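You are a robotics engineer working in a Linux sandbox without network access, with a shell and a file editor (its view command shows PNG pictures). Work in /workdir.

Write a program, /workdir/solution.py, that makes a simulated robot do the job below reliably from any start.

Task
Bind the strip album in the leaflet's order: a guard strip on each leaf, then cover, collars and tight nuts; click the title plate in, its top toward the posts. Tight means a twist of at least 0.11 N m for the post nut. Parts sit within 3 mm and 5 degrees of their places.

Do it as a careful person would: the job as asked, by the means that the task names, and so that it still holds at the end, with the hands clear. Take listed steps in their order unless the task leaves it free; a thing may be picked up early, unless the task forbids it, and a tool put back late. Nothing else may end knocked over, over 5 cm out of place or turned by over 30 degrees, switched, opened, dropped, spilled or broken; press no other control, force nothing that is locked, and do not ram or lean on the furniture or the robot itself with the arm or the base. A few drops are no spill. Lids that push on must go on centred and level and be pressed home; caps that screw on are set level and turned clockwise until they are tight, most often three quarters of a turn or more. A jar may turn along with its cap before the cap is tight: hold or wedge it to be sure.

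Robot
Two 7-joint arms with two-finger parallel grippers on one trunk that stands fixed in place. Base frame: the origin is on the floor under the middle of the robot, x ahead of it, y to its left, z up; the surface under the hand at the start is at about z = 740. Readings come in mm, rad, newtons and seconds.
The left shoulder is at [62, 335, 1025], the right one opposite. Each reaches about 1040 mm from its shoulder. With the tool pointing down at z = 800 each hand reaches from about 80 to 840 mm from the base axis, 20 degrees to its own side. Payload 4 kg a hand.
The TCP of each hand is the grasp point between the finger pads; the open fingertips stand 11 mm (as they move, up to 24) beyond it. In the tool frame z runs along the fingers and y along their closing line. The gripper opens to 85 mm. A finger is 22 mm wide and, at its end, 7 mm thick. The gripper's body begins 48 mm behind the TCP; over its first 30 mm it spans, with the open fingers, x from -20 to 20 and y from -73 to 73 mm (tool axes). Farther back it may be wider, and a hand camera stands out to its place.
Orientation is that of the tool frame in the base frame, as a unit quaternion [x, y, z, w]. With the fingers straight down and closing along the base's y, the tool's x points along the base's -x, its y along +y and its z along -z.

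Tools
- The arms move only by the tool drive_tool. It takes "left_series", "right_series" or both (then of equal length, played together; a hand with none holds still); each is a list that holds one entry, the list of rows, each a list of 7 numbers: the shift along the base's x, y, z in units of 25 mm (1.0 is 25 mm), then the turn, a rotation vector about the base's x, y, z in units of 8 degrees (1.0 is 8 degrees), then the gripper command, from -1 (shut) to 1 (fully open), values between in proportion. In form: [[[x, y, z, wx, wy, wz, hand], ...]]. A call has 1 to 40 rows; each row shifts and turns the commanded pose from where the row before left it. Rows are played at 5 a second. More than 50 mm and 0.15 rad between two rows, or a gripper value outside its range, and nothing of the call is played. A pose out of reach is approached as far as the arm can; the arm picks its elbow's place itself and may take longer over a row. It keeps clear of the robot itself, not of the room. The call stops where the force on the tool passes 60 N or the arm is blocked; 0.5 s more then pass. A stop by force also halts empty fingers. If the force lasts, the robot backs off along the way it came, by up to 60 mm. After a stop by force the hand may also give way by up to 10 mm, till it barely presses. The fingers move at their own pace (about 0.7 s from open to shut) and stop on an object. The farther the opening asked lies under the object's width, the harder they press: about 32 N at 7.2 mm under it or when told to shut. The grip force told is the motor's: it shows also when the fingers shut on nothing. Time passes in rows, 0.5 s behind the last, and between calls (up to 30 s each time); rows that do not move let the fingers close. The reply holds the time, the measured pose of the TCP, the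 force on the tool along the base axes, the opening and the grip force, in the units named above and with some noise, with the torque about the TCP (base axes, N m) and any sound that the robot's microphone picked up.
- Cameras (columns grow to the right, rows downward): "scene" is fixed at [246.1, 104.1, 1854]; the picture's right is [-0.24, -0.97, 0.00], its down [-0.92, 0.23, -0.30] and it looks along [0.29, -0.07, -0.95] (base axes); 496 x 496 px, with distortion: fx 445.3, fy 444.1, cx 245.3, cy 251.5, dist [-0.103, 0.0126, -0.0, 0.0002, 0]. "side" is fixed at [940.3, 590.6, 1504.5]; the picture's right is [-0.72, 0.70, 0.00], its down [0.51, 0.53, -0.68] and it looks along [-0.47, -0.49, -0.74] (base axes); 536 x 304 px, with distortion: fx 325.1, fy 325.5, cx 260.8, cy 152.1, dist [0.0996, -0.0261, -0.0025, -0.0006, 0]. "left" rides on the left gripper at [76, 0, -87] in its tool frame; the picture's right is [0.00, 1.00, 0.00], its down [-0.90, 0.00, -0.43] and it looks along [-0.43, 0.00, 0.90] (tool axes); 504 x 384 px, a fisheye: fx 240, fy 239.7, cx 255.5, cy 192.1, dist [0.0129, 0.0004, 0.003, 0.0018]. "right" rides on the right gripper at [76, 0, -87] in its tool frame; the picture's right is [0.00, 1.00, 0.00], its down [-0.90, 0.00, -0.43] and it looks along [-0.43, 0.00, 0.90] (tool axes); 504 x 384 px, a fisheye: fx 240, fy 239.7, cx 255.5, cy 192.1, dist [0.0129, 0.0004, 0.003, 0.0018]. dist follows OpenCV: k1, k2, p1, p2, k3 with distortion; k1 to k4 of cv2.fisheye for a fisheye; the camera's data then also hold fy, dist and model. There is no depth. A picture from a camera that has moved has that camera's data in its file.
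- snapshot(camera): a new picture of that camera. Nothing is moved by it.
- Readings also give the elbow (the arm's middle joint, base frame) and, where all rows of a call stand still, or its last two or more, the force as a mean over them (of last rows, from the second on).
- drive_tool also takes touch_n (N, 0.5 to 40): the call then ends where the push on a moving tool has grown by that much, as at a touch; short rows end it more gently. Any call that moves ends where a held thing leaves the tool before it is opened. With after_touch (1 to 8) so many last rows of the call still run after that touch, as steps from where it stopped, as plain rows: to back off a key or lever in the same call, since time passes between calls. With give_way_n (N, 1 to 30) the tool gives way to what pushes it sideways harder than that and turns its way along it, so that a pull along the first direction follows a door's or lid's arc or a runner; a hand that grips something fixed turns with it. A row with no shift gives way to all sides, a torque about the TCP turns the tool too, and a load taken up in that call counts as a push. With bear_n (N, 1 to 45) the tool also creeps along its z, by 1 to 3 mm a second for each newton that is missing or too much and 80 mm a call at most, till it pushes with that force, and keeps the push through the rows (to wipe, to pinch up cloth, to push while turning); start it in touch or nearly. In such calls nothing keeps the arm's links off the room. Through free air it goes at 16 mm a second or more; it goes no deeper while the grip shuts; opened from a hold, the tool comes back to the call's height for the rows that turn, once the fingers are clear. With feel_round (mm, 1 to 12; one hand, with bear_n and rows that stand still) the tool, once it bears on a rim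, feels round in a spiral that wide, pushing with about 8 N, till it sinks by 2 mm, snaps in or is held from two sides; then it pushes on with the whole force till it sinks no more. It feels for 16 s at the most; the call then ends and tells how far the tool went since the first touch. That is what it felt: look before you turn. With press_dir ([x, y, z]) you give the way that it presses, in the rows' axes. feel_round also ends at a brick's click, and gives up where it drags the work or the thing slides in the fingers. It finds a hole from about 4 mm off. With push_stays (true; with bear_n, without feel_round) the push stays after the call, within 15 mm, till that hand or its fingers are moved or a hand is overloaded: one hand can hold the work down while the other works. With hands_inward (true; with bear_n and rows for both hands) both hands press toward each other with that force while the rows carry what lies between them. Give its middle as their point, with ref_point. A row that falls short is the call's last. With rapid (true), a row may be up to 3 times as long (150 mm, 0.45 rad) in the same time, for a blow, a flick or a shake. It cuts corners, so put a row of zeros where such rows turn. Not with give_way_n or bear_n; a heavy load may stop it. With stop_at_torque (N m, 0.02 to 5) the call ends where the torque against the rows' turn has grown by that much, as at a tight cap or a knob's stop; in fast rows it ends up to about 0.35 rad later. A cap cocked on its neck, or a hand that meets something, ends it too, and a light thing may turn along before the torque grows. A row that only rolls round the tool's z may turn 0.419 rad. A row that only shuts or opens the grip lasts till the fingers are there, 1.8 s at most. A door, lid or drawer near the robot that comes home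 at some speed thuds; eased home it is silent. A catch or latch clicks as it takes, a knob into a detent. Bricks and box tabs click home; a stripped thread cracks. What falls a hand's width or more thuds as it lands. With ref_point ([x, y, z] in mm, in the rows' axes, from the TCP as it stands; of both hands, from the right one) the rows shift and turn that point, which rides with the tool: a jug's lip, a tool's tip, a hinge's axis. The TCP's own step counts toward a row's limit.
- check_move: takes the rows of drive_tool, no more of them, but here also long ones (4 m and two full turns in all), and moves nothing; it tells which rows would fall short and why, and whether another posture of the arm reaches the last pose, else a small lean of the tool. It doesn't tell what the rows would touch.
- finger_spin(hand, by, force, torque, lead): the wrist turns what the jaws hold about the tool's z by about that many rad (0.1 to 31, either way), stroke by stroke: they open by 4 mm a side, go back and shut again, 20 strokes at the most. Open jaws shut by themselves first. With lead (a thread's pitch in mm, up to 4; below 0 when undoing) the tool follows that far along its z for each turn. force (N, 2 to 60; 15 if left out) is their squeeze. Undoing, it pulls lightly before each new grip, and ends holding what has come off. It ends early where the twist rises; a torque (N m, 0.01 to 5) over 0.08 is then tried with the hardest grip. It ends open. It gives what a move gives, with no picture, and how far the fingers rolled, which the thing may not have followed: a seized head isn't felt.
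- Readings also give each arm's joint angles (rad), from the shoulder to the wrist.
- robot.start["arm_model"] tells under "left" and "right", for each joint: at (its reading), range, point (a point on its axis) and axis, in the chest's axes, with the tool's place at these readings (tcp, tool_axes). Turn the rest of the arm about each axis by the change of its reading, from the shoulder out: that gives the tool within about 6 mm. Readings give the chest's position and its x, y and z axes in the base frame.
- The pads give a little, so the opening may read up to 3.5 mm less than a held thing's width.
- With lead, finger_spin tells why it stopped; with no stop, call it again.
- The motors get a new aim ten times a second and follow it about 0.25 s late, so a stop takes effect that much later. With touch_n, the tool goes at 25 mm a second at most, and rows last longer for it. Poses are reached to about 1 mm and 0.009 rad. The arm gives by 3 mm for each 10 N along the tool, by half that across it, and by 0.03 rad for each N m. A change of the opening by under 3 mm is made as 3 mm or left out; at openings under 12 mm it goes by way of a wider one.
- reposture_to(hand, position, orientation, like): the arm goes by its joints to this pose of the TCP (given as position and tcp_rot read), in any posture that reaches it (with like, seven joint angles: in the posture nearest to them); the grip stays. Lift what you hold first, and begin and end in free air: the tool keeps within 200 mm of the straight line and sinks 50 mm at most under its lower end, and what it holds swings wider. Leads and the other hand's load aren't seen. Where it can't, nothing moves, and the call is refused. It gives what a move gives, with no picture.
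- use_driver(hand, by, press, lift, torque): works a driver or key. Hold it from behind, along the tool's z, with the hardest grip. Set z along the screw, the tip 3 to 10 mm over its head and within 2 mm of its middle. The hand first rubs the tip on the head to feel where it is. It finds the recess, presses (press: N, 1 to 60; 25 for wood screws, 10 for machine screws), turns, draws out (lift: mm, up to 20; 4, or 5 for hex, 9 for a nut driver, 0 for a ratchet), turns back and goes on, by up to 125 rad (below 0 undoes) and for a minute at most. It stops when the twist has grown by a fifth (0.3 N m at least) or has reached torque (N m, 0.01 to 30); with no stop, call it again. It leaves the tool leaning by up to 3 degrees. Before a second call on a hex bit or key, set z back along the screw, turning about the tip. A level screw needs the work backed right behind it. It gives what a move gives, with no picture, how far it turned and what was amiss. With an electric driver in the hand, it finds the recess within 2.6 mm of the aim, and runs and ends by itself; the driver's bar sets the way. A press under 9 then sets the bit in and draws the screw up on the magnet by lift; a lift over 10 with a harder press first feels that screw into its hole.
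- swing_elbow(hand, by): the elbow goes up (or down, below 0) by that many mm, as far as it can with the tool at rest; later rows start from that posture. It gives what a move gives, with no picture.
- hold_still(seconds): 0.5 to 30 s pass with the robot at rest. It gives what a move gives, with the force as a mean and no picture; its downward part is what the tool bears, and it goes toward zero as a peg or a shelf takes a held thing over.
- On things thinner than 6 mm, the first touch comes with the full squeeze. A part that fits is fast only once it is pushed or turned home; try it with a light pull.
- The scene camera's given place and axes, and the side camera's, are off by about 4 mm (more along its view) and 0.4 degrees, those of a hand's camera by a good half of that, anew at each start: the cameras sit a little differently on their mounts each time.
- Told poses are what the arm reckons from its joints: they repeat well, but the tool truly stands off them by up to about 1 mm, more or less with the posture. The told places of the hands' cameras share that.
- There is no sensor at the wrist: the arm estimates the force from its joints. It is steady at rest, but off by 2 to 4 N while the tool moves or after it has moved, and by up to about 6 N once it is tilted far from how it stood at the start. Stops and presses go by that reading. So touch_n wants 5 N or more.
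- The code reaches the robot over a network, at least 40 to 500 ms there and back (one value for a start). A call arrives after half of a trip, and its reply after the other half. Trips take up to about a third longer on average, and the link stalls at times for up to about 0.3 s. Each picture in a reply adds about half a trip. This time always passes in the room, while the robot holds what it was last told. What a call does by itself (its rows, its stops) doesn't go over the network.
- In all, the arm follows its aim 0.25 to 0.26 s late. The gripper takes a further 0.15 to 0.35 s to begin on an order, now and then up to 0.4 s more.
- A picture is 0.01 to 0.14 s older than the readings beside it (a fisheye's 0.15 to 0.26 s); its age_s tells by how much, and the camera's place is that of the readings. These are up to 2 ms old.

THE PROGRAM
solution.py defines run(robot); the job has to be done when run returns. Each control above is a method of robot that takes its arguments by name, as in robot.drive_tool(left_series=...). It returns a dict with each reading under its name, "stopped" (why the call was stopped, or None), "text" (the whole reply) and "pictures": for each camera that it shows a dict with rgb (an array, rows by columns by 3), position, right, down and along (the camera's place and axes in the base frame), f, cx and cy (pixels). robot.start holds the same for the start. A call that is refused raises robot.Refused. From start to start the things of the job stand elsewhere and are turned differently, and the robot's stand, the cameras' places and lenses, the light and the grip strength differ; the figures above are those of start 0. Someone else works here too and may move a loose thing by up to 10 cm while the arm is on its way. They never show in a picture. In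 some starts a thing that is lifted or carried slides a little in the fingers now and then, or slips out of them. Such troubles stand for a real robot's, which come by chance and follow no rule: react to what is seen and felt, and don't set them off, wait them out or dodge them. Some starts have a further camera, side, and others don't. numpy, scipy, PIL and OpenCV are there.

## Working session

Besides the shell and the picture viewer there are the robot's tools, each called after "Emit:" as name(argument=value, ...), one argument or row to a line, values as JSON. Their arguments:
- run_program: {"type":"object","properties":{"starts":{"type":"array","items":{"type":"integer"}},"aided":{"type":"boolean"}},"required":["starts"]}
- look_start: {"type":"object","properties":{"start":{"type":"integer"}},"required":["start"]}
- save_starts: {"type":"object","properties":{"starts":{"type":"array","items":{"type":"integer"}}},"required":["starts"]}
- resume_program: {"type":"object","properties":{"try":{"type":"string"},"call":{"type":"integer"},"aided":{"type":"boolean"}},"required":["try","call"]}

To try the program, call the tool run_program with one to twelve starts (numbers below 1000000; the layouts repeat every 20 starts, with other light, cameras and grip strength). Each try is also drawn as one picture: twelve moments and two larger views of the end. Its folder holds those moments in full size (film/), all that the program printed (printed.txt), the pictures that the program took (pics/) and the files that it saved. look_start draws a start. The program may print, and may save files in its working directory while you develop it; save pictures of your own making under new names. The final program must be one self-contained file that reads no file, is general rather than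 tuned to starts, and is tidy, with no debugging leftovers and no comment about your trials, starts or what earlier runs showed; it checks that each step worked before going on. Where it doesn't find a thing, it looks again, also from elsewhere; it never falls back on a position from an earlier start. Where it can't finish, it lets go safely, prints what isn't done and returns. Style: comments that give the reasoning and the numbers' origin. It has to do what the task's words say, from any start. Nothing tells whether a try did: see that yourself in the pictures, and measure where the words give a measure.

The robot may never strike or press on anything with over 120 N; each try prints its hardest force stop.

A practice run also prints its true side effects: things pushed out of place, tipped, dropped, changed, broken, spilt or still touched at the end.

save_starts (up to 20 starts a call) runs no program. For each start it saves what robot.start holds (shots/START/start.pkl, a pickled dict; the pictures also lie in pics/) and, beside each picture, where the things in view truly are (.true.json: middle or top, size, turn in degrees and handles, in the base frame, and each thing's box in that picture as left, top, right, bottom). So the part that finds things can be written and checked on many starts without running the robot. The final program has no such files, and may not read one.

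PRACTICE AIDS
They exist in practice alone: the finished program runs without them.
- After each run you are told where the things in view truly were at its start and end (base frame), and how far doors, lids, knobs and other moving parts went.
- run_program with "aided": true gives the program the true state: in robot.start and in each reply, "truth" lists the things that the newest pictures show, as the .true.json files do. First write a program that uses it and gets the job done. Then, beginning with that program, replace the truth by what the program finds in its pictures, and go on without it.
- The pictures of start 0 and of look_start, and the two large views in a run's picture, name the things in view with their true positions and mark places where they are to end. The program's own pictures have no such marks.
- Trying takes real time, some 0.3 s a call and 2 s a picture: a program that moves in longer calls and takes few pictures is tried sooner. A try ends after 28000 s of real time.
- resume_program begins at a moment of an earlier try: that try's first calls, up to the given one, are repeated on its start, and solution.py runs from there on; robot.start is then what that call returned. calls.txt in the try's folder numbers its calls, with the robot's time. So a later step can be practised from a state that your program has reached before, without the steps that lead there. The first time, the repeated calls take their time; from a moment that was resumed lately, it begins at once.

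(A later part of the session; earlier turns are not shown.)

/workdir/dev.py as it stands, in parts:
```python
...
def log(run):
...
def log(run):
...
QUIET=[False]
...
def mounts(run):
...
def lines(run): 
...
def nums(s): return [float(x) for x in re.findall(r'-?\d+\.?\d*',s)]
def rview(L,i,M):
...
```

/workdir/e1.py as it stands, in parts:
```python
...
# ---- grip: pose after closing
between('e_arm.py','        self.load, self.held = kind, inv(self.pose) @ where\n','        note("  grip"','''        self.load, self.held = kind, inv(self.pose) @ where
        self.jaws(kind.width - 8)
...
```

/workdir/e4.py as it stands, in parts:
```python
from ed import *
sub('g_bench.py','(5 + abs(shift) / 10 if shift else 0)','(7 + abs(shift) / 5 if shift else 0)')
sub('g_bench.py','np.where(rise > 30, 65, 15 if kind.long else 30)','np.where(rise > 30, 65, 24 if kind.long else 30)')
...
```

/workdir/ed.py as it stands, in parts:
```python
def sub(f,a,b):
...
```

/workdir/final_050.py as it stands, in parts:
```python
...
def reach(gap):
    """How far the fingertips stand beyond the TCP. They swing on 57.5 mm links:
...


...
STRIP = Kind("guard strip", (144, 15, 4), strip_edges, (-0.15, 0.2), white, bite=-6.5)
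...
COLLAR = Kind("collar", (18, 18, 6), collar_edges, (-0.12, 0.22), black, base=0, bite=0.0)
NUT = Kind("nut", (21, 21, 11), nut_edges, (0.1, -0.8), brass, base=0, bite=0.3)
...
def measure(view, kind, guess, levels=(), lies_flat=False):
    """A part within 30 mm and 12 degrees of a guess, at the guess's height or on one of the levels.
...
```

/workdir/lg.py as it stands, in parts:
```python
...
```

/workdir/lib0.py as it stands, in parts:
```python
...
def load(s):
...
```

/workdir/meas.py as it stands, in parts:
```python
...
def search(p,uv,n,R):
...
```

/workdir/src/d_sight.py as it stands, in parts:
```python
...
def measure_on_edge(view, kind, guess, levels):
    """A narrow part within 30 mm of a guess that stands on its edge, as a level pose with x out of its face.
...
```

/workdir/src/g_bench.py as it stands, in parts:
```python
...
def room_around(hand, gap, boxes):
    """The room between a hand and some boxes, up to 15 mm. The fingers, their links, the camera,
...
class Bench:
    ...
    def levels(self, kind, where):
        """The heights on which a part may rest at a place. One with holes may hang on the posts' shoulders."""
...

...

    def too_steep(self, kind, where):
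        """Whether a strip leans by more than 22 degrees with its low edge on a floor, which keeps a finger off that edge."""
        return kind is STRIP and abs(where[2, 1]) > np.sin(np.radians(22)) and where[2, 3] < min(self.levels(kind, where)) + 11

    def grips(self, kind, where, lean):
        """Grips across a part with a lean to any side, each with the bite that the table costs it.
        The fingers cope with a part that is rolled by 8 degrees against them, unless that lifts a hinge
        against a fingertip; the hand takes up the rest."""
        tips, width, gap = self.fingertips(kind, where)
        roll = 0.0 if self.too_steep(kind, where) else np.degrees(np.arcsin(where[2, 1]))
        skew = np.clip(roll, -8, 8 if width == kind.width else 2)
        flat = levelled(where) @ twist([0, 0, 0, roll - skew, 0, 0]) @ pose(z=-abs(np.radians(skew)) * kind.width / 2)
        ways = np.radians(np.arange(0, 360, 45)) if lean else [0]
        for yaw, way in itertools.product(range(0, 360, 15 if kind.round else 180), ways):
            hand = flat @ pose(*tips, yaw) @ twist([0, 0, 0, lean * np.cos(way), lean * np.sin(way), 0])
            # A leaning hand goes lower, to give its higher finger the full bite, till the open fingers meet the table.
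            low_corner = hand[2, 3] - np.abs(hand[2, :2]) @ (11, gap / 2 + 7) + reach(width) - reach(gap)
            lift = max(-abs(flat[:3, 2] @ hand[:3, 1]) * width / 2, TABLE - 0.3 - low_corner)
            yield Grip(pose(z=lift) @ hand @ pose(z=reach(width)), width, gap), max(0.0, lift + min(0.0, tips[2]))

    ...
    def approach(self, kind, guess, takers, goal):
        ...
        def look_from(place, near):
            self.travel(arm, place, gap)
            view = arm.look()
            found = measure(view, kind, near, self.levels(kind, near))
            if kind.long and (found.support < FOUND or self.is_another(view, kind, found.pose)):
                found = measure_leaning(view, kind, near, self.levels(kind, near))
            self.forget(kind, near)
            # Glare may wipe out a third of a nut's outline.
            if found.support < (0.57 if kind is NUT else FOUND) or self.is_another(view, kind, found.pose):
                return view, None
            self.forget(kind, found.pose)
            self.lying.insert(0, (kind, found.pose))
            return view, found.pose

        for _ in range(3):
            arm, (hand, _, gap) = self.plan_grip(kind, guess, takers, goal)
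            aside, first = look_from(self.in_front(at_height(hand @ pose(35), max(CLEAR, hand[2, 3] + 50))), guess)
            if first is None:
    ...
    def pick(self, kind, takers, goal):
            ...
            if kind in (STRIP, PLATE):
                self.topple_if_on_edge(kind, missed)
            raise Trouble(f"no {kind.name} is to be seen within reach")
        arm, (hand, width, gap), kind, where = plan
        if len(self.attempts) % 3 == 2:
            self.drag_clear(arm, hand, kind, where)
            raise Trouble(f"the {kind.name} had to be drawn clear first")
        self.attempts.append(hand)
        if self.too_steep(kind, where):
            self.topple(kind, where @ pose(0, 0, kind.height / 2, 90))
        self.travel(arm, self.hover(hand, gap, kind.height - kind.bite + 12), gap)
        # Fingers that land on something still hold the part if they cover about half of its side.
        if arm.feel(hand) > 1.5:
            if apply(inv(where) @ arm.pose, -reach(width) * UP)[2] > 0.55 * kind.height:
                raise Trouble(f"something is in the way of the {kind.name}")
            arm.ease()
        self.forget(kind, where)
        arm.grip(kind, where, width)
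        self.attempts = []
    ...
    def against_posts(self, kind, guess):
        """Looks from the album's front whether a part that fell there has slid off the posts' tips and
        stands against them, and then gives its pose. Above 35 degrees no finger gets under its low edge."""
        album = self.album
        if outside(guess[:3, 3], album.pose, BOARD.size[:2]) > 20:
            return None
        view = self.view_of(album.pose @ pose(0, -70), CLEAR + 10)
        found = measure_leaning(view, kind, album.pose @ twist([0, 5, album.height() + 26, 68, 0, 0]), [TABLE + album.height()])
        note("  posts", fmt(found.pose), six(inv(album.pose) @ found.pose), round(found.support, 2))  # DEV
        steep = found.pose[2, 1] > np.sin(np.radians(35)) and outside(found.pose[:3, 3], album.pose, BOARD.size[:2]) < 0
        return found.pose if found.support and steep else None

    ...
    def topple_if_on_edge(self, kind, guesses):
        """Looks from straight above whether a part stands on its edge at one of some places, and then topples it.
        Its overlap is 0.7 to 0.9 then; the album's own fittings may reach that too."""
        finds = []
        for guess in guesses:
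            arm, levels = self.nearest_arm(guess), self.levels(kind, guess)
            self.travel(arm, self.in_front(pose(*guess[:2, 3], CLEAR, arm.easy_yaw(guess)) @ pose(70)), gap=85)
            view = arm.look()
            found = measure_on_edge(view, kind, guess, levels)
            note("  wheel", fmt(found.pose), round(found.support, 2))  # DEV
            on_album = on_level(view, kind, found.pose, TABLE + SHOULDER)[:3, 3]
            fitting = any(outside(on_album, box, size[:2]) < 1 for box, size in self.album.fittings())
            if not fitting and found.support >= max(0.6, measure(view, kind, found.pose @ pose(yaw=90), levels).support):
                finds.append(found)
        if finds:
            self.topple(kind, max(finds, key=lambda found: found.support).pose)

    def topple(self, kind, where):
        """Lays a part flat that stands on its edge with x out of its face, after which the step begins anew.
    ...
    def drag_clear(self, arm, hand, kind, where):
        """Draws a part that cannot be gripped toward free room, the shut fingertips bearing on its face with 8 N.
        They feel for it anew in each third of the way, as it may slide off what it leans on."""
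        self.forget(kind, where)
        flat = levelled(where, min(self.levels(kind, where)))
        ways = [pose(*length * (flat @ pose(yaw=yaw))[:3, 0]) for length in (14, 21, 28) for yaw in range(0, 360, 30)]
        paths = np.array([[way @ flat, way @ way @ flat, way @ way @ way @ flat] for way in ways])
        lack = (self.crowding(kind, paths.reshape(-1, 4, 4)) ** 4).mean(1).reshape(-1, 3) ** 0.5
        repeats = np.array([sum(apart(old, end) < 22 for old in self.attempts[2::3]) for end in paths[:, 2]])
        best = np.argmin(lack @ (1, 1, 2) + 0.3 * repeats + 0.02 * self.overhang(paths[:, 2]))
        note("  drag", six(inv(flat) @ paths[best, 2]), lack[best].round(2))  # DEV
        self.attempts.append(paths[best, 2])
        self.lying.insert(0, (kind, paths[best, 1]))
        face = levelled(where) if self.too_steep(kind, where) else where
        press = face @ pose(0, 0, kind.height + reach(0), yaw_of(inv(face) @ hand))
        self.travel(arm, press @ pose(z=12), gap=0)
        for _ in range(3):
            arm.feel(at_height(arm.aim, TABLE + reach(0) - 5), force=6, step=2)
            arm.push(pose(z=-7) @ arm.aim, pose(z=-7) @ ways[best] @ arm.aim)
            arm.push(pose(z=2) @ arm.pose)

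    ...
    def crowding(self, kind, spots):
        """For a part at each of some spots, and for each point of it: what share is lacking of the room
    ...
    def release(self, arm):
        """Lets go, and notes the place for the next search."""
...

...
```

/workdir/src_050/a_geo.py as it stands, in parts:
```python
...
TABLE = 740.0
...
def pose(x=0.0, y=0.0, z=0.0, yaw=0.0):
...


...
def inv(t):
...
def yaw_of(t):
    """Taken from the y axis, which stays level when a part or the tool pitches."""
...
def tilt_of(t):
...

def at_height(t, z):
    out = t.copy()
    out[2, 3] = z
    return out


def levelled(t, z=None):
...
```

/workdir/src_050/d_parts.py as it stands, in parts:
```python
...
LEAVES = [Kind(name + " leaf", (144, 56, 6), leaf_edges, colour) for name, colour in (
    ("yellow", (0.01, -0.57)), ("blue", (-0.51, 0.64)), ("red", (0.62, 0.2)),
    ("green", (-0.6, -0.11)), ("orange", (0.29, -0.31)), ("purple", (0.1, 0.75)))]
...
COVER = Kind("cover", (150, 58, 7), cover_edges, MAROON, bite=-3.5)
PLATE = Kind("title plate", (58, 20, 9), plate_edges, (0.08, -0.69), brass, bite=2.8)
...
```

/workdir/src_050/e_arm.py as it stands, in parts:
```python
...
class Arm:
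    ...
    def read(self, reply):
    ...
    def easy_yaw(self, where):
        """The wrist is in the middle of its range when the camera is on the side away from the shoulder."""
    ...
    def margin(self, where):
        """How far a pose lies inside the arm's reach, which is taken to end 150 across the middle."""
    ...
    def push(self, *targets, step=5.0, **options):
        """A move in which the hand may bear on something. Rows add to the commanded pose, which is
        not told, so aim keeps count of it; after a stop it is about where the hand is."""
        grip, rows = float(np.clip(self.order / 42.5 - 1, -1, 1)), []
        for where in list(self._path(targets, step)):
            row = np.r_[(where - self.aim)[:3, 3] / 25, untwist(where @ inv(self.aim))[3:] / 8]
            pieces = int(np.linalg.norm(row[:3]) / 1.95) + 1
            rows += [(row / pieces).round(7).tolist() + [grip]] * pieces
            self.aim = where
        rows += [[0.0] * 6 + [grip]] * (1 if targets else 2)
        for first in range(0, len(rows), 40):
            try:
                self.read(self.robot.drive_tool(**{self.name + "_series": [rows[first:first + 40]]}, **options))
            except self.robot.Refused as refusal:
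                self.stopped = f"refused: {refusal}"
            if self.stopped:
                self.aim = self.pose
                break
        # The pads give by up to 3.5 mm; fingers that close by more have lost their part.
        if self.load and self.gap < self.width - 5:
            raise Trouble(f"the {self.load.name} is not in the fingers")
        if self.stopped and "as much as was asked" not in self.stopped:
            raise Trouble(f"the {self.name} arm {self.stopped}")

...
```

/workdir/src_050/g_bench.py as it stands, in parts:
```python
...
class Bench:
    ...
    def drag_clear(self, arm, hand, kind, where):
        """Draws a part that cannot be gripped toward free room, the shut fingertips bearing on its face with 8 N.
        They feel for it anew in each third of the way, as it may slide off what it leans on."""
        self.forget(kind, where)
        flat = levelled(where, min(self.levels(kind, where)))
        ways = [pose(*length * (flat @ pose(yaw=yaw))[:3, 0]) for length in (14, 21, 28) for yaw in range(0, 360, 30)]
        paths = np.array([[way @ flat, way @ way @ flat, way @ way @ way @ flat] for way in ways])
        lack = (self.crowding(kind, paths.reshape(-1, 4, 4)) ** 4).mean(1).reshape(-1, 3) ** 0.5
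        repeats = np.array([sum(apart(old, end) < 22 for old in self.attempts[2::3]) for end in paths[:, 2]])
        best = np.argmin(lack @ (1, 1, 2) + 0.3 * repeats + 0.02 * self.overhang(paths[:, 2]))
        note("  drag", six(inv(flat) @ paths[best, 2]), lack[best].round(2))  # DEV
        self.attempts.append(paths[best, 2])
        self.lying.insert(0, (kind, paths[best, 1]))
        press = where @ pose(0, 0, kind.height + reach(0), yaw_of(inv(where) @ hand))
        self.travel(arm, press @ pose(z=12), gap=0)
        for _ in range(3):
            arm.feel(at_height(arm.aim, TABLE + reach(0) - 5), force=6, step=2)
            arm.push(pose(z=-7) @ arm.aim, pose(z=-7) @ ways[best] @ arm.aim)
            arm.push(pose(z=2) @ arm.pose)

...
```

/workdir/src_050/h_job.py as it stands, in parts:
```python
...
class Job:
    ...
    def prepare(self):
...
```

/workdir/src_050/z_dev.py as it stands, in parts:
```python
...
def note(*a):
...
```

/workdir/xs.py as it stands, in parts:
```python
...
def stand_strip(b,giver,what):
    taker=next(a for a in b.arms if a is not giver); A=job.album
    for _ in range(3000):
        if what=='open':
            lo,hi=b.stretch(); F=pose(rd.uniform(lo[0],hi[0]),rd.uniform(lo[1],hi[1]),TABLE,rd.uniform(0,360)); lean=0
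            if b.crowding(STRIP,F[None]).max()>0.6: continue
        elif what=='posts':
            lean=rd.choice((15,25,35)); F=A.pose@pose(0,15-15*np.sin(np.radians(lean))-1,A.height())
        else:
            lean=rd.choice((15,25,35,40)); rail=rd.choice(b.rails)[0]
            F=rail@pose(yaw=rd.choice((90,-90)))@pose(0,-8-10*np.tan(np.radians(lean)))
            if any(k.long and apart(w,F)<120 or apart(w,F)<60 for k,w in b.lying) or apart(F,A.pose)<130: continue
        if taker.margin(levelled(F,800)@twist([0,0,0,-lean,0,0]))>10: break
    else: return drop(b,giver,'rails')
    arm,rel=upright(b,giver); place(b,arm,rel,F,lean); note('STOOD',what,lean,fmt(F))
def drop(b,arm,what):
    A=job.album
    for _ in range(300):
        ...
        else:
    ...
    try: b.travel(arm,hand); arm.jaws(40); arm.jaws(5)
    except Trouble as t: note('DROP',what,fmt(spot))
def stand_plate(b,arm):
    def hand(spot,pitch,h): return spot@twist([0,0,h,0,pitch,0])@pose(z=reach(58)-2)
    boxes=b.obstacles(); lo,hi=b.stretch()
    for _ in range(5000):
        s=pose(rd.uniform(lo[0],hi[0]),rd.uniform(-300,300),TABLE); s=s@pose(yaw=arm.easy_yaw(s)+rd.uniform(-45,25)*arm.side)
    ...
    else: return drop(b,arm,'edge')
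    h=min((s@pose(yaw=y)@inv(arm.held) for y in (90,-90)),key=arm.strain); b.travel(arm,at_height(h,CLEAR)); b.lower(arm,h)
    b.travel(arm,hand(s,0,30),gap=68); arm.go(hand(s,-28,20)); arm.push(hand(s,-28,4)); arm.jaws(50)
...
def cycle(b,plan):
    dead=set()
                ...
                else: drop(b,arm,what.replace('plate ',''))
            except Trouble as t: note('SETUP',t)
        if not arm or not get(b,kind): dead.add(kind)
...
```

```bash
cd /workdir && d=runs/052_start259; awk '$1>=30 && $1<=52 || $1>=126 && $1<=158' $d/dev.txt | cut -c1-170; echo; awk '$1>=538' $d/dev.txt | cut -c1-200; python lg.py 052_start259 539 573 | cut -c1-260
```

```text
31 700s   measure guard strip [555.9 118.8 743.2 y-61.8 t1.6] 0.72 150
31 700s   plan left [555.9 118.8 765.1 y118.2 t0.0] [-0.6 0.1 21.9 -2.4 0.2 180.0] 3.9 25.0
33 703s   measure guard strip [555.0 120.4 738.6 y-61.9 t4.8] 0.77 150
33 703s   agree [555.0 120.4 738.6 y-61.9 t4.8] 1.9
33 703s   plan left [555.0 120.4 763.8 y118.1 t0.0] [-2.1 0.3 25.1 -7.5 1.2 179.8] 12.6 25.0
35 707s   feel left [-0.6 -0.5 3.9 0.2 0.1 0.0] False
35 707s TROUBLE something is in the way of the guard strip
35 707s   plan left [527.7 171.4 765.3 y118.1 t0.0] [-59.8 0.3 21.8 -7.5 1.2 179.8] 18.6 25.0
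37 710s   measure guard strip [553.8 122.0 734.9 y-61.9 t2.6] 0.7 128
37 710s   plan left [526.5 173.2 763.8 y118.1 t0.0] [-59.1 0.4 26.4 -3.8 1.3 179.9] 28.1 25.0
39 712s   measure guard strip [553.5 122.4 735.3 y-61.7 t3.1] 0.71 140
39 712s   agree [553.5 122.4 735.3 y-61.7 t3.1] 0.5
39 712s   plan left [526.0 173.4 763.8 y118.3 t0.0] [-59.2 0.7 25.7 -4.3 2.3 179.9] 24.6 25.0
41 716s   feel left [-0.4 -0.8 0.1 0.0 -0.0 0.1] False
42 718s TROUBLE the guard strip is not in the fingers
43 719s   plan left [553.1 122.1 772.0 y118.3 t0.0] [0.0 0.0 22.0 0.0 0.0 180.0] 8.8 25.0
45 721s   measure guard strip [556.0 121.0 751.1 y-66.0 t1.3] 0.41 150
45 721s   leaning guard strip [555.1 118.9 745.2 y-86.0 t69.5] 0.67 150
51 732s around guard strip [(0.53, '[553.1 119.6 750.0 y-66.8 t0.0]'), (0.48, '[461.8 -82.2 784.0 y-39.0 t0.0]'), (0.4, '[320.6 -125.5 784.0 y-91.3 t0.0]'), (0.27, '[468.
51 732s   plan left [553.1 119.6 772.0 y113.2 t0.0] [-0.0 0.0 22.0 0.0 0.0 180.0] 8.9 25.0
126 922s   wheel [274.3 -219.0 750.0 y179.9 t0.0] 0.49
126 922s   measure guard strip [275.9 -219.0 749.6 y-90.2 t0.1] 0.31 150
126 922s   topple [551.8 118.4 740.0 y23.9 t0.0] [551.8 118.4 740.0 y23.9 t0.0] 0 180
128 932s   feel right [-0.4 0.4 7.7 0.1 -0.0 -0.1] True
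130 939s   feel right [0.1 1.2 -0.4 0.2 -0.0 -0.1] False
131 941s TROUBLE the guard strip had to be laid flat first
131 941s   plan right [583.8 132.6 763.8 y-66.1 t0.0] [-0.0 -0.0 23.8 0.0 0.0 180.0] 3.7 25.0
134 947s   measure guard strip [560.3 122.1 737.8 y113.8 t2.6] 0.97 142
134 947s   plan right [568.6 103.6 763.8 y-66.3 t0.0] [-20.0 0.0 23.8 0.0 0.0 180.0] 12.1 25.0
136 950s   measure guard strip [560.2 121.9 738.1 y113.7 t0.9] 1.0 150
136 950s   agree [560.2 122.0 739.7 y113.8 t0.0] 0.4
136 950s   plan right [568.3 103.7 763.8 y-66.2 t0.0] [-20.0 0.0 24.1 -0.0 -0.0 -180.0] 12.1 25.0
136 950s   drag [31.5 -54.6 0.0 0.0 0.0 -0.0] [0.06 0.   0.  ]
139 957s   feel right [-0.3 0.1 8.7 -0.0 0.1 -0.1] True
142 963s   feel right [-0.1 0.5 8.5 -0.1 0.1 0.0] True
145 968s   feel right [-0.0 0.0 8.8 0.2 -0.3 0.0] True
147 972s TROUBLE the guard strip had to be drawn clear first
147 972s   plan left [585.0 155.9 763.8 y-66.2 t0.0] [0.0 0.0 23.8 -0.0 -0.0 -180.0] 4.2 25.0
149 983s   astray left [ 1.3 -0.6 -1.  -0.1  0.2 -0.1]
151 984s   measure guard strip [588.8 157.6 738.3 y113.7 t0.6] 0.95 150
151 984s   plan left [588.8 157.5 763.8 y-66.3 t0.0] [0.0 0.0 23.9 0.0 0.0 180.0] 3.1 25.0
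153 987s   measure guard strip [589.2 157.6 739.1 y113.8 t0.2] 1.0 150
153 987s   agree [589.1 157.7 739.8 y113.8 t0.0] 0.4
153 987s   plan left [589.1 157.7 763.8 y-66.2 t0.0] [-0.0 0.0 24.0 0.0 0.0 180.0] 3.1 25.0
155 990s   feel left [-0.3 -0.1 0.2 -0.1 0.1 0.1] False
156 992s   grip left guard strip 14.7 [0.2 -0.0 -24.5 0.0 0.0 180.0]
158 994s   load [-0.3 -0.5 -0.1 0.1 -0.2 -0.1] 0.89 14.7
158 994s FETCHED guard strip 4

538 1782s   load [0.1 -0.1 0.0 0.0 -0.2 -0.0] 0.92 14.7
538 1782s FETCHED guard strip 0
540 1787s   load [0.0 0.2 0.0 0.0 -0.1 -0.1] 0.94 14.7
548 1810s SETUP the left arm stopped in row 12 (left hand): the held thing left the tool; the commanded pose is now the measured one
548 1810s set down guard strip [386.5 352.5 752.2 y-172.9 t90.0]
549 1816s   astray left [-10.3   3.9   1.7 -17.5  13.1   2. ]
550 1817s TROUBLE the left arm fell short
550 1817s set down guard strip [386.5 352.5 752.2 y-172.9 t90.0]
551 1820s   astray left [-10.2   6.    1.7 -17.2  13.2   0.1]
552 1822s TROUBLE the left arm fell short
552 1822s set down guard strip [386.5 352.5 752.2 y-172.9 t90.0]
553 1825s   astray left [-10.3   6.5   1.8 -17.5  12.6  -2. ]
554 1827s TROUBLE the left arm fell short
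554 1827s set down guard strip [386.5 352.5 752.2 y-172.9 t90.0]
555 1830s   astray left [-10.8   5.8   1.1 -17.5  12.5  -3.8]
556 1831s TROUBLE the left arm fell short
556 1831s set down guard strip [386.5 352.5 752.2 y-172.9 t90.0]
557 1835s   astray left [-11.2   4.8  -0.  -17.8  12.2  -5.4]
558 1836s TROUBLE the left arm fell short
558 1836s set down guard strip [386.5 352.5 752.2 y-172.9 t90.0]
559 1839s   astray left [-10.6   4.9   1.6 -18.5  11.4  -6.8]
560 1841s TROUBLE the left arm fell short
560 1841s FAILED guard strip
560 1841s set down guard strip [386.5 352.5 752.2 y-172.9 t90.0]
561 1844s   astray left [-11.    4.1   1.6 -18.7  10.3  -8.4]
562 1846s STOPPED the left arm fell short
562 1846s set down guard strip [386.5 352.5 752.2 y-172.9 t90.0]
563 1849s   astray left [-10.5   3.2   2.3 -18.8   9.1 -10. ]
564 1850s TROUBLE the left arm fell short
564 1850s set down guard strip [386.5 352.5 752.2 y-172.9 t90.0]
565 1853s   astray left [-10.5   2.8   1.9 -19.1   7.6 -11.5]
566 1855s TROUBLE the left arm fell short
566 1855s set down guard strip [386.5 352.5 752.2 y-172.9 t90.0]
567 1858s   astray left [-10.5   2.4   2.3 -19.6   5.9 -12.5]
569 1867s   feel left [-0.9 1.3 0.1 0.1 -0.1 -0.0] False
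570 1868s TROUBLE the left arm refused: row 4 steps farther than a row can; nothing moved
570 1868s TROUBLE the left arm refused: row 4 steps farther than a row can; nothing moved
539 r drive_ 17 [-22.5, 8.4, 69.9, 0.0, 0.0, -88.2] g7 [399.8 -250.1 919.6 y-179.7 t0.4] [0.7, 0.4, -3.0] -0.24 gap 14.7 19.2    
540 snap right
541 r drive_ 13 [0.1, 250.0, 0.1, 90.0, 0.2, 0.0] g7 [400.2 0.1 919.7 y-0.0 t90.0] [1.5, -3.3, -5.1] 0.2 gap 14.7 19.1    
542 l drive_ 15 [62.1, -504.0, 45.9, -0.1, -0.1, 0.1] g20 [361.7 15.8 995.8 y179.8 t0.4] [0.2, -0.8, -1.7] 0.06 gap 20.0 0.1    
543 l drive_ 6 [0.1, 0.1, -50.0, -0.1, 0.0, 0.1] g20 [361.7 16.1 945.6 y179.8 t0.3] [1.6, -0.8, -1.5] 0.24 gap 20.0 0.0    
544 l drive_ 2 [0.0, 0.0, 0.0, 0.0, 0.0, 0.0] g0 [361.8 16.4 945.9 y179.9 t0.4] [1.2, 0.8, -1.3] 0.25 gap 4.0 22.2    
545 r drive_ 2 [0.0, 0.0, 0.0, 0.0, 0.0, 0.0] g30 [400.0 -0.7 919.5 y-0.0 t90.0] [0.8, -2.1, -3.9] 0.15 gap 29.9 0.0    
546 r drive_ 15 [-0.1, -250.0, 0.1, -90.0, 0.0, 0.1] g30 [400.2 -250.0 919.6 y179.9 t0.5] [-0.2, 0.2, -1.6] -0.13 gap 29.9 0.1    
547 r drive_ 12 [-100.1, -270.0, 30.1, -0.2, 0.0, 0.0] g30 [299.7 -520.5 949.8 y-180.0 t0.3] [1.9, 0.0, -0.7] -0.15 gap 29.9 0.1    
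548 l drive_ 19 [50.6, 325.4, -164.3, 34.9, -0.4, -0.9] g0 [402.7 280.9 867.3 y179.3 t28.1] [0.3, 0.1, -1.2] 0.0 gap 0.0 20.9 stopped in row 12 (left hand): the held thing left the tool; the commanded pose is now the measured one thud  
549 l drive_ 24 [-16.2, 71.6, -23.1, -73.9, 76.5, -89.9] g0 [388.0 342.2 848.0 y103.1 t72.4] [-0.7, -1.0, -1.8] 0.03 gap 0.0 20.8    
550 l drive_ 4 [1.5, -10.3, 3.8, 1.7, -17.5, 13.1] g0 [389.5 332.7 852.2 y109.9 t55.6] [-0.3, -2.0, -2.0] -0.07 gap 0.0 20.7    
551 l drive_ 11 [-3.0, 19.8, -12.5, -3.4, 34.3, -27.0] g0 [388.0 342.3 845.7 y96.9 t72.9] [-0.2, -1.0, -1.1] -0.02 gap 0.0 21.6    
552 l drive_ 4 [1.5, -10.2, 6.0, -0.2, -17.2, 13.2] g0 [390.0 332.2 851.4 y102.7 t57.0] [0.3, -0.8, -1.0] -0.04 gap 0.0 20.8    
553 l drive_ 11 [-3.5, 20.3, -11.5, 0.9, 33.8, -26.6] g0 [388.1 342.2 846.4 y89.9 t72.8] [0.3, -1.3, -1.4] -0.12 gap 0.0 20.6    
554 l drive_ 4 [1.6, -10.3, 6.5, -2.3, -17.5, 12.6] g0 [389.2 332.5 852.6 y96.3 t57.2] [0.7, 0.3, -1.7] 0.14 gap 0.0 21.3    
555 l drive_ 11 [-2.7, 20.0, -10.9, 4.7, 34.5, -25.9] g0 [387.4 341.7 847.5 y84.1 t73.1] [-0.3, -2.0, -1.3] -0.21 gap 0.0 21.3    
556 l drive_ 4 [0.9, -10.8, 5.8, -4.1, -17.4, 12.5] g0 [389.3 331.1 853.3 y90.0 t58.2] [0.9, 0.0, -2.4] 0.1 gap 0.0 21.3    
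557 l drive_ 11 [-2.8, 21.4, -10.1, 8.5, 34.4, -25.4] g0 [386.3 341.3 847.9 y79.1 t72.9] [-0.7, -0.3, -1.2] 0.18 gap 0.0 21.4    
558 l drive_ 4 [-0.2, -11.2, 4.7, -5.8, -17.7, 12.2] g0 [386.2 330.3 853.0 y84.7 t58.4] [0.3, -1.3, -1.0] -0.01 gap 0.0 21.1    
559 l drive_ 11 [0.3, 22.2, -8.1, 12.1, 35.0, -24.8] g0 [387.9 341.9 849.7 y75.4 t72.4] [-0.6, 0.3, -2.1] 0.15 gap 0.0 20.8    
560 l drive_ 4 [1.4, -10.6, 4.8, -7.1, -18.3, 11.4] g0 [389.7 331.0 854.2 y80.5 t57.9] [-0.4, -0.9, -2.6] 0.16 gap 0.0 21.0    
561 l drive_ 11 [-3.2, 21.5, -7.9, 14.9, 35.9, -23.0] g0 [387.9 341.5 850.3 y70.9 t72.2] [-0.5, -1.5, -1.4] -0.08 gap 0.0 21.0    
562 l drive_ 4 [1.4, -11.0, 4.0, -8.7, -18.6, 10.3] g0 [389.2 330.5 854.9 y76.0 t57.7] [0.5, -1.9, -1.9] -0.19 gap 0.0 20.8    
563 l drive_ 11 [-2.7, 22.0, -7.3, 17.9, 36.5, -21.0] g0 [388.6 342.0 850.8 y66.4 t72.1] [-0.7, -1.9, -1.4] -0.13 gap 0.0 20.4    
564 l drive_ 4 [2.1, -10.5, 3.2, -10.4, -18.7, 9.1] g0 [390.9 331.8 854.9 y71.4 t57.4] [0.5, -0.8, -1.4] 0.07 gap 0.0 20.9    
565 l drive_ 11 [-4.4, 20.7, -6.0, 21.0, 36.9, -18.4] g0 [388.2 342.0 851.6 y62.4 t71.8] [-1.1, -1.1, -1.6] -0.06 gap 0.0 20.9    
566 l drive_ 4 [1.7, -10.5, 2.7, -11.9, -18.9, 7.6] g0 [390.3 331.2 854.4 y66.8 t56.7] [0.4, -1.2, -2.1] -0.07 gap 0.0 21.1    
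567 l drive_ 11 [-3.8, 21.3, -4.3, 24.1, 37.5, -15.1] g0 [388.6 342.0 852.5 y60.2 t71.2] [-0.1, -1.8, -1.4] -0.16 gap 0.0 21.6    
568 l drive_ 4 [2.1, -10.5, 2.4, -12.9, -19.4, 5.8] g0 [391.3 331.6 855.2 y63.3 t55.6] [-0.1, -0.9, -1.7] -0.06 gap 0.0 21.7    
569 l drive_ 32 [0.0, 0.0, -91.0, 0.0, 0.0, 0.0] g0 [390.6 331.3 765.6 y63.1 t55.6] [0.2, -1.9, -0.8] 0.08 gap 0.0 20.6    
570 l drive_ 2 [0.0, 0.0, 0.0, 0.0, 0.0, 0.0] g14 [390.4 331.4 765.5 y63.0 t55.7] [-0.1, -0.5, -1.0] 0.08 gap 14.1 0.1    
```

```bash
cd /workdir && cat > t_steep.py <<'E'
import glob,re
for f in sorted(glob.glob('runs/0[345]*/dev.txt')):
    L=open(f).read().split('\n'); kind=''
    for i,l in enumerate(L):
        m=re.search(r'(?:measure|leaning) (.*) \[',l)
        if m: kind=m[1]
        m=re.search(r'agree \[(.*) t([\d.]+)\] ([\d.]+)',l)
        if m and float(m[2])>24 and float(m[3])<2:
            nxt=next((x for x in L[i+1:] if 'TROUBLE' in x or ' load ' in x or 'set down' in x or 'handed' in x),'')
            print(f[5:-8],l.split()[0],kind,m[1],m[2],'->',' '.join(nxt.split()[2:])[:50])
E
python t_steep.py; grep -h "fell short" runs/0[34]*/dev.txt | wc -l; python - <<'E'
from lib0 import *
print([j['range'] for j in load(259)['arm_model']['left']['joints']] if 'joints' in load(259)['arm_model']['left'] else load(259)['arm_model']['left'])
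E
```

```text
031_start40 477 cover 591.5 -41.4 763.6 y-173.6 56.0 -> TROUBLE the cover is not in the fingers
031_start51 142 red leaf 386.5 -68.5 752.0 y1.0 26.1 -> set down red leaf [527.4 -196.6 773.5 y-90.1 t7.9]
031_start52 145 blue leaf 632.5 -28.6 751.5 y-72.6 24.1 -> set down blue leaf [536.5 163.6 773.9 y90.0 t7.8]
031_start52 232 red leaf 620.8 -35.7 752.4 y-73.6 25.5 -> TROUBLE something is in the way of the red leaf
031_start52 238 red leaf 621.4 -35.8 751.6 y-73.0 24.9 -> TROUBLE something is in the way of the red leaf
031_start52 244 red leaf 621.3 -35.7 751.8 y-72.9 24.5 -> TROUBLE the red leaf had to be drawn clear first
031_start55 176 green leaf 584.3 48.1 757.9 y-88.8 41.0 -> set down green leaf [504.7 207.9 775.9 y94.1 t7.8]
031_start59 134 blue leaf 475.5 -78.2 777.3 y-39.2 51.3 -> TROUBLE something is in the way of the blue leaf
036_start74 163 red leaf 544.8 -34.8 751.1 y-152.1 24.1 -> set down red leaf [550.3 -158.1 770.9 y-90.0 t8.1]
036_start75 192 green leaf 624.9 46.6 787.4 y-89.6 49.0 -> set down green leaf [512.6 202.8 768.1 y94.4 t8.0]
036_start75 201 green leaf 627.5 46.9 787.2 y-89.7 48.9 -> TROUBLE the green leaf is not in the fingers
036_start75 211 green leaf 628.5 46.8 787.5 y-89.1 47.7 -> set down green leaf [502.1 202.9 774.1 y94.5 t2.2]
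037_start64 4 yellow leaf 535.7 24.0 787.9 y-105.3 25.6 -> set down yellow leaf [519.8 -156.5 763.1 y-98.8 t8
038_start61 13 cover 442.8 -178.5 772.7 y-113.7 25.9 -> set down cover [594.0 -252.8 765.0 y-90.2 t25.7]
039_start231 186 green leaf 400.2 18.0 791.5 y90.9 27.4 -> set down green leaf [436.1 232.4 763.5 y85.6 t8.1]
048_start38 231 red leaf 421.0 -37.0 783.3 y-173.8 54.7 -> TROUBLE the red leaf is not in the fingers
048_start38 241 red leaf 421.6 -41.4 784.0 y-173.7 56.4 -> TROUBLE the red leaf is not in the fingers
048_start38 249 red leaf 422.6 -43.5 782.1 y-172.0 50.0 -> TROUBLE the red leaf had to be drawn clear first
048_start38 275 red leaf 422.5 -48.6 784.1 y-172.2 57.1 -> TROUBLE the red leaf is not in the fingers
048_start38 284 red leaf 423.3 -53.9 783.9 y-171.7 54.9 -> TROUBLE something is in the way of the red leaf
048_start38 291 red leaf 423.5 -54.8 783.4 y-171.8 55.8 -> TROUBLE the red leaf had to be drawn clear first
048_start62 69 yellow leaf 589.4 -29.4 773.0 y178.7 63.4 -> TROUBLE the yellow leaf is not in the fingers
048_start62 80 yellow leaf 587.5 -39.0 772.0 y173.1 57.5 -> TROUBLE something is in the way of the yellow leaf
048_start62 86 yellow leaf 586.9 -40.9 770.3 y173.9 56.0 -> TROUBLE the yellow leaf had to be drawn clear firs
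049_start135 304 cover 622.9 56.0 796.8 y-87.6 27.1 -> set down cover [536.3 -143.9 765.9 y94.6 t8.4]
049_start62 187 red leaf 583.3 31.3 747.4 y-2.3 26.2 -> TROUBLE the red leaf is not in the fingers
049_start62 212 red leaf 583.2 32.8 746.6 y-2.6 25.1 -> TROUBLE something is in the way of the red leaf
049_start62 221 red leaf 583.6 32.7 746.2 y-2.5 26.1 -> TROUBLE the red leaf had to be drawn clear first
049_start90 277 purple leaf 454.9 20.3 792.9 y-89.9 31.8 -> set down purple leaf [376.0 208.0 764.0 y81.0 t8.1
2
{'at': [-0.1103, 0.36634, -0.49585, 1.39504, 0.17366, 1.42349, 2.75745], 'range': [[-3.05433, 3.05433], [-2.19911, 2.19911], [-3.05433, 3.05433], [0.03491, 2.53073], [-3.05433, 3.05433], [-2.04204, 2.04204], [-3.05433, 3.05433]], 'point': [[60.0, 330.0, -128.4], [59.4, 335.3, 0.0], [133.6, 350.0, 196.4], [206.3, 352.4, 393.9], [395.3, 269.4, 364.4], [492.4, 230.1, 348.8], [492.4, 230.0, 181.4]], 'axis': [[0.0, 0.0, -1.0], [-0.11, 0.9939, 0.0], [0.356, 0.0394, 0.9337], [0.3448, 0.9231, -0.1704], [0.9174, -0.3698, -0.1469], [0.3739, 0.9275, 0.0006], [0.0001, 0.0006, -1.0]], 'slides': [False, False, False, False, False, False, False], 'tcp': [492.4, 230.1, 39.3], 'tool_axes': [[-1.0, -0.0009, -0.0001], [-0.0009, 1.0, 0.0006], [0.0001, 0.0006, -1.0]]}
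```

```bash
cd /workdir && grep -h "leaning guard strip" runs/0[2345]*/dev.txt | awk '$11>0.7' | cut -c1-100 | head -30; echo; python - <<'E'
import glob,re,numpy as np
S=[]
for f in sorted(glob.glob('runs/03[5-9]*/dev.txt')+glob.glob('runs/04*/dev.txt')):
    L=open(f).read().split('\n'); cur=[]
    for l in L:
        if 'measure guard strip' in l: cur.append(float(l.split()[-2]))
        elif ' grip ' in l and 'guard strip' in l: S.append(cur[-2:]); cur=[]
S=np.array(S); print(len(S), np.sort(S[:,0])[:14], np.sort(S[:,1])[:14])
E
awk '$1>=280 && $1<=300 || $1>=444 && $1<=470' runs/052_start259/dev.txt | grep -v " plan " | cut -c1-150
```

```text
374 747s   leaning guard strip [455.0 -1.2 735.9 y-86.3 t35.5] 0.74 150
376 751s   leaning guard strip [474.8 9.3 765.9 y-92.8 t72.7] 0.75 115
412 855s   leaning guard strip [397.5 -13.6 759.5 y106.3 t72.9] 0.71 150
70 185s   leaning guard strip [363.8 106.8 743.9 y-57.4 t8.0] 0.97 150
158 396s   leaning guard strip [503.5 321.6 744.3 y-64.3 t16.0] 1.0 103
278 543s   leaning guard strip [755.4 329.1 744.7 y51.9 t7.4] 0.97 137
74 211s   leaning guard strip [495.5 79.9 755.9 y-52.4 t10.8] 1.0 101
114 268s   leaning guard strip [476.3 257.0 755.6 y143.1 t1.2] 0.99 141
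176 369s   leaning guard strip [404.6 90.2 752.5 y-150.7 t3.3] 0.94 150

295 [0.15 0.95 0.95 0.95 0.95 0.95 0.95 0.95 0.95 0.95 0.95 0.95 0.96 0.96] [0.91 0.93 0.93 0.93 0.94 0.94 0.94 0.94 0.94 0.95 0.95 0.95 0.95 0.95]
280 1301s STOOD rail 40 [501.1 87.5 740.0 y173.0 t0.0]
283 1311s   measure guard strip [500.5 92.3 740.0 y179.7 t0.9] 0.93 150
285 1314s   measure guard strip [501.5 92.4 743.0 y179.6 t2.8] 0.93 150
285 1314s   agree [501.5 92.4 743.0 y179.6 t2.8] 0.8
287 1318s   feel right [-0.1 -0.4 -0.3 -0.0 -0.0 -0.3] False
288 1319s   grip right guard strip 14.7 [58.0 0.0 -23.8 1.5 2.4 0.3]
288 1319s set down guard strip [321.9 64.7 771.3 y82.7 t2.8]
290 1331s   feel right [0.3 0.2 0.1 -0.0 0.1 -0.1] True
293 1339s   measure guard strip [330.2 124.6 748.2 y82.5 t0.1] 1.0 150
295 1341s   measure guard strip [329.6 124.7 749.2 y82.4 t0.3] 1.0 150
295 1341s   agree [329.6 124.9 749.7 y82.4 t0.0] 0.6
297 1345s   feel right [0.4 0.6 -0.2 -0.0 0.2 0.1] False
298 1347s   grip right guard strip 14.7 [-0.3 -0.0 -18.0 0.0 0.0 180.0]
300 1348s   load [-0.3 -0.1 -0.5 0.0 -0.1 -0.4] 0.93 14.7
300 1348s FETCHED guard strip 0
300 1348s set down guard strip [329.9 123.0 768.5 y-96.6 t0.1]
444 1604s DROP tips [486.5 -62.4 740.0 y-34.7 t0.0]
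447 1607s   measure guard strip [490.4 -50.1 775.4 y-36.3 t4.2] 0.51 138
447 1607s   leaning guard strip [489.0 -50.8 774.2 y-35.9 t26.6] 0.66 140
453 1618s around guard strip [(0.92, '[496.5 -47.3 750.0 y-37.7 t0.0]'), (0.7, '[505.7 -43.8 784.0 y-36.1 t0.0]'), (0.51, '[315.1 -56.7 784.0 y-91.3 t
456 1628s   measure guard strip [495.1 -49.9 739.6 y-36.5 t1.5] 0.91 150
458 1631s   measure guard strip [495.2 -50.2 738.9 y-36.5 t0.2] 1.0 150
458 1631s   agree [495.3 -50.3 739.8 y-36.5 t0.0] 0.3
460 1634s   feel left [-0.3 -0.6 39.2 0.0 -0.1 -0.2] True
460 1634s TROUBLE something is in the way of the guard strip
462 1637s   measure guard strip [495.4 -50.1 738.3 y-36.5 t0.3] 0.99 150
464 1640s   measure guard strip [495.5 -50.2 739.3 y-36.5 t0.6] 0.97 150
464 1640s   agree [495.5 -50.2 739.8 y-36.5 t0.0] 0.3
466 1644s   feel left [-0.2 -0.1 38.9 0.1 0.1 0.2] True
466 1644s TROUBLE something is in the way of the guard strip
468 1647s   measure guard strip [495.4 -49.8 739.2 y-36.5 t0.3] 0.95 150
470 1650s   measure guard strip [495.3 -49.8 738.7 y-36.5 t0.2] 0.95 150
470 1650s   agree [495.5 -50.0 739.8 y-36.5 t0.0] 0.2
470 1650s   drag [42.0 72.7 0.0 0.0 0.0 -0.0] [0.3  0.04 0.07]
```

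```bash
cd /workdir && cat > e_tmp.py <<'E'
from ed import *
sub('g_bench.py','''    def too_steep(self, kind, where):
        """Whether a strip leans by more than 22 degrees with its low edge on a floor, which keeps a finger off that edge."""
        return kind is STRIP and abs(where[2, 1]) > np.sin(np.radians(22)) and where[2, 3] < min(self.levels(kind, where)) + 11

''','')
sub('g_bench.py','''0.0 if self.too_steep(kind, where) else np.degrees(np.arcsin(where[2, 1]))''','''roll_of(where)''')
sub('g_bench.py','''        if self.too_steep(kind, where):
            self.topple(kind, where @ pose(0, 0, kind.height / 2, 90))
''','')
sub('g_bench.py','''        face = levelled(where) if self.too_steep(kind, where) else where
        press = face @ pose(0, 0, kind.height + reach(0), yaw_of(inv(face) @ hand))
''','''        press = where @ pose(0, 0, kind.height + reach(0), yaw_of(inv(where) @ hand))
''')
sub('g_bench.py','''            self.lying.insert(0, (kind, found.pose))
            return view, found.pose
''','''            self.lying.insert(0, (kind, found.pose))
            # The floor keeps a finger off the low edge of a strip that leans by more than 22 degrees.
            if kind is STRIP and abs(roll_of(found.pose)) > 22 and found.pose[2, 3] < min(self.levels(kind, found.pose)) + 11:
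                self.topple(kind, found.pose @ pose(0, 0, kind.height / 2, 90))
            return view, found.pose
''')
sub('g_bench.py','found.pose[2, 1] > np.sin(np.radians(35))','roll_of(found.pose) > 35')
sub('a_geo.py','''def at_height(''','''def roll_of(t):
    return np.degrees(np.arcsin(np.clip(t[2, 1], -1, 1)))


def at_height(''')
sub('e_arm.py','''            pieces = int(np.linalg.norm(row[:3]) / 1.95) + 1
''','''            pieces = int(max(np.linalg.norm(row[:3]) / 1.95, (tilt_of(where) > 1) * np.linalg.norm(row[3:]) / 1.05)) + 1
''')
E
python e_tmp.py && cat t_rim5.py | head -30; cat > t_e.py <<'E'
from dev import *
import glob,os,time
QUIET[0]=True
old={}; exec(open('final_050.py').read(),old)
K={'nut':NUT,'collar':COLLAR,'guard strip':STRIP}
for f in sorted(glob.glob('runs/04[1-4]*/dev.txt'))+glob.glob('runs/040*/dev.txt'):
    run=f.split('/')[1]; ls=lines(run)
    if not any(w=='wheel' for _,_,w,_ in ls): continue
    L=log(run); M=mounts(run); kind=None; out=[]
    for i,k,w,l in ls:
        if w=='measure': kind=K.get(l.split('measure ')[1].split(' [')[0])
        if w=='wheel' and kind:
            x,y,z,yaw,t,s=nums(l.split('wheel')[1])[:6]; v=rview(L,i,M); g=pose(x+5,y-4,z)
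            a=old['measure_on_rim'](v,old[kind.name.upper()],g,[740,750]); b=measure_on_edge(v,kind,g,[740,750])
            out.append((kind.name[0],round(float(a.support),2),round(float(b.support),2),round(float(measure(v,kind,g,[740,750]).support),2),round(float(measure(v,kind,b.pose@pose(yaw=90),[740,750]).support),2)))
    print(run,out[:9])
E
python t_e.py
```

```text
from dev import *
ims=[]
for run in sys.argv[1:]:
    L=log(run); M=mounts(run); name='nut'
    for n,_,what,l in lines(run):
        if what=='measure': name=l.split()[3]
        if what=='wheel':
            x=nums(l.split(None,3)[3]); v=rview(L,n,M); k=KINDS[name]
            f=measure_on_rim(v,k,pose(*x[:4]),[740,750]); P=f.pose@twist([0,0,k.width/2,0,90,0])
            im=np.hstack([crop(v,P[:3,3],24,3),dcrop(v.toned(k.tone),[(partial(wheel_edges,k.width/2,min(k.height,10)/2),P)],P[:3,3],24,3)]).copy()
            cv2.putText(im,'%s %d %.2f'%(run[9:],n,f.support),(2,12),0,0.42,(0,0,255),1); ims.append(im)
while len(ims)%5: ims.append(ims[0]*0)
save(np.vstack([np.hstack(ims[i:i+5]) for i in range(0,len(ims),5)]),'a')
041_start81 [('n', 0.86, 0.86, 0.28, 0.3), ('n', 0.85, 0.85, 0.35, 0.35), ('n', 0.82, 0.82, 0.33, 0.4), ('n', 0.82, 0.82, 0.35, 0.35), ('n', 0.87, 0.87, 0.45, 0.53), ('n', 0.84, 0.84, 0.5, 0.47), ('n', 0.89, 0.89, 0.33, 0.35), ('n', 0.89, 0.89, 0.47, 0.38)]
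041_start86 [('n', 0.78, 0.78, 0.4, 0.4), ('n', 0.78, 0.78, 0.4, 0.38), ('n', 0.74, 0.74, 0.42, 0.38), ('n', 0.75, 0.75, 0.4, 0.4), ('n', 0.79, 0.79, 0.35, 0.35)]
041_start92 [('n', 0.87, 0.87, 0.4, 0.3), ('n', 0.88, 0.88, 0.47, 0.33), ('n', 0.9, 0.9, 0.35, 0.3), ('n', 0.89, 0.89, 0.28, 0.3)]
042_start86 [('n', 0.77, 0.77, 0.33, 0.35), ('n', 0.76, 0.76, 0.42, 0.38)]
042_start92 [('n', 0.84, 0.84, 0.3, 0.35), ('n', 0.82, 0.82, 0.47, 0.38)]
044_start73 [('n', 0.85, 0.85, 0.68, 0.62), ('n', 0.48, 0.48, 0.53, 0.47), ('n', 0.52, 0.52, 0.65, 0.35), ('n', 0.58, 0.58, 0.72, 0.35), ('n', 0.84, 0.84, 0.55, 0.6), ('n', 0.53, 0.53, 0.9, 0.53), ('n', 0.53, 0.53, 0.45, 0.42), ('n', 0.66, 0.66, 0.9, 0.9)]
```

```bash
cd /workdir && cat > e_tmp.py <<'E'
from ed import *
sub('g_bench.py','''            if not fitting and found.support >= max(0.6, measure(view, kind, found.pose @ pose(yaw=90), levels).support):
''','''            flat = (measure(view, kind, near, levels) for near in (guess, found.pose @ pose(yaw=90)))
            if not fitting and found.support >= 0.6 and all(found.support >= other.support for other in flat):
''')
s=open('xs.py').read()
a=s.index('    for _ in range(5000):'); b=s.index('    h=min((s@pose(yaw=y)')
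s=s[:a]+'''    C=[]
    for _ in range(3000):
        s=pose(rd.uniform(lo[0],hi[0]+30),rd.uniform(-330,330),TABLE); s=s@pose(yaw=arm.easy_yaw(s)+rd.uniform(-45,25)*arm.side)
        if all(arm.margin(e)>5 and room_around(e,68,boxes)>4 for e in (hand(s,-28,7),hand(s,62,11))): C.append((b.crowding(PLATE,(s@pose(yaw=90))[None]).max()+.1*rd.random(),len(C),s))
    note('stances',len(C),min(C)[0] if C else 0)
    if not C or min(C)[0]>0.85: return drop(b,arm,'edge')
    s=min(C)[2]
'''+s[b:]
s=s.replace("lean=rd.choice((15,25,35,40))","lean=rd.choice((20,25,30))").replace("-8-10*np.tan","-7.5-10*np.tan")
s=s.replace("            except Trouble as t: note('SETUP',t)","""            except Trouble as t:
                note('SETUP',t)
                for a in b.arms:
                    if a.load and a.width==4: b.release(a); b.lying[0]=(STRIP,pose(*b.lying[0][1][:2,3],750))""")
open('xs.py','w').write(s)
E
python e_tmp.py; cat > xs2.py <<'E'
import time as _t
def experiment(job):
    b=job.bench; rd.seed(5); job.prepare()
    for k in LEAVES+[COVER,COLLAR,NUT,STRIP]: b.wanted[k]=0
    keep=[p for p in b.lying if p[0] is not PLATE]; sv=b.survey
    def survey():
        d=sv(); b.lying+=keep; return d
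    b.survey=survey
    cycle(b,['plate','plate'])
LAST=215
E
cat xs.py xs2.py | ./x.sh
```

```text
2077 solution.py
```

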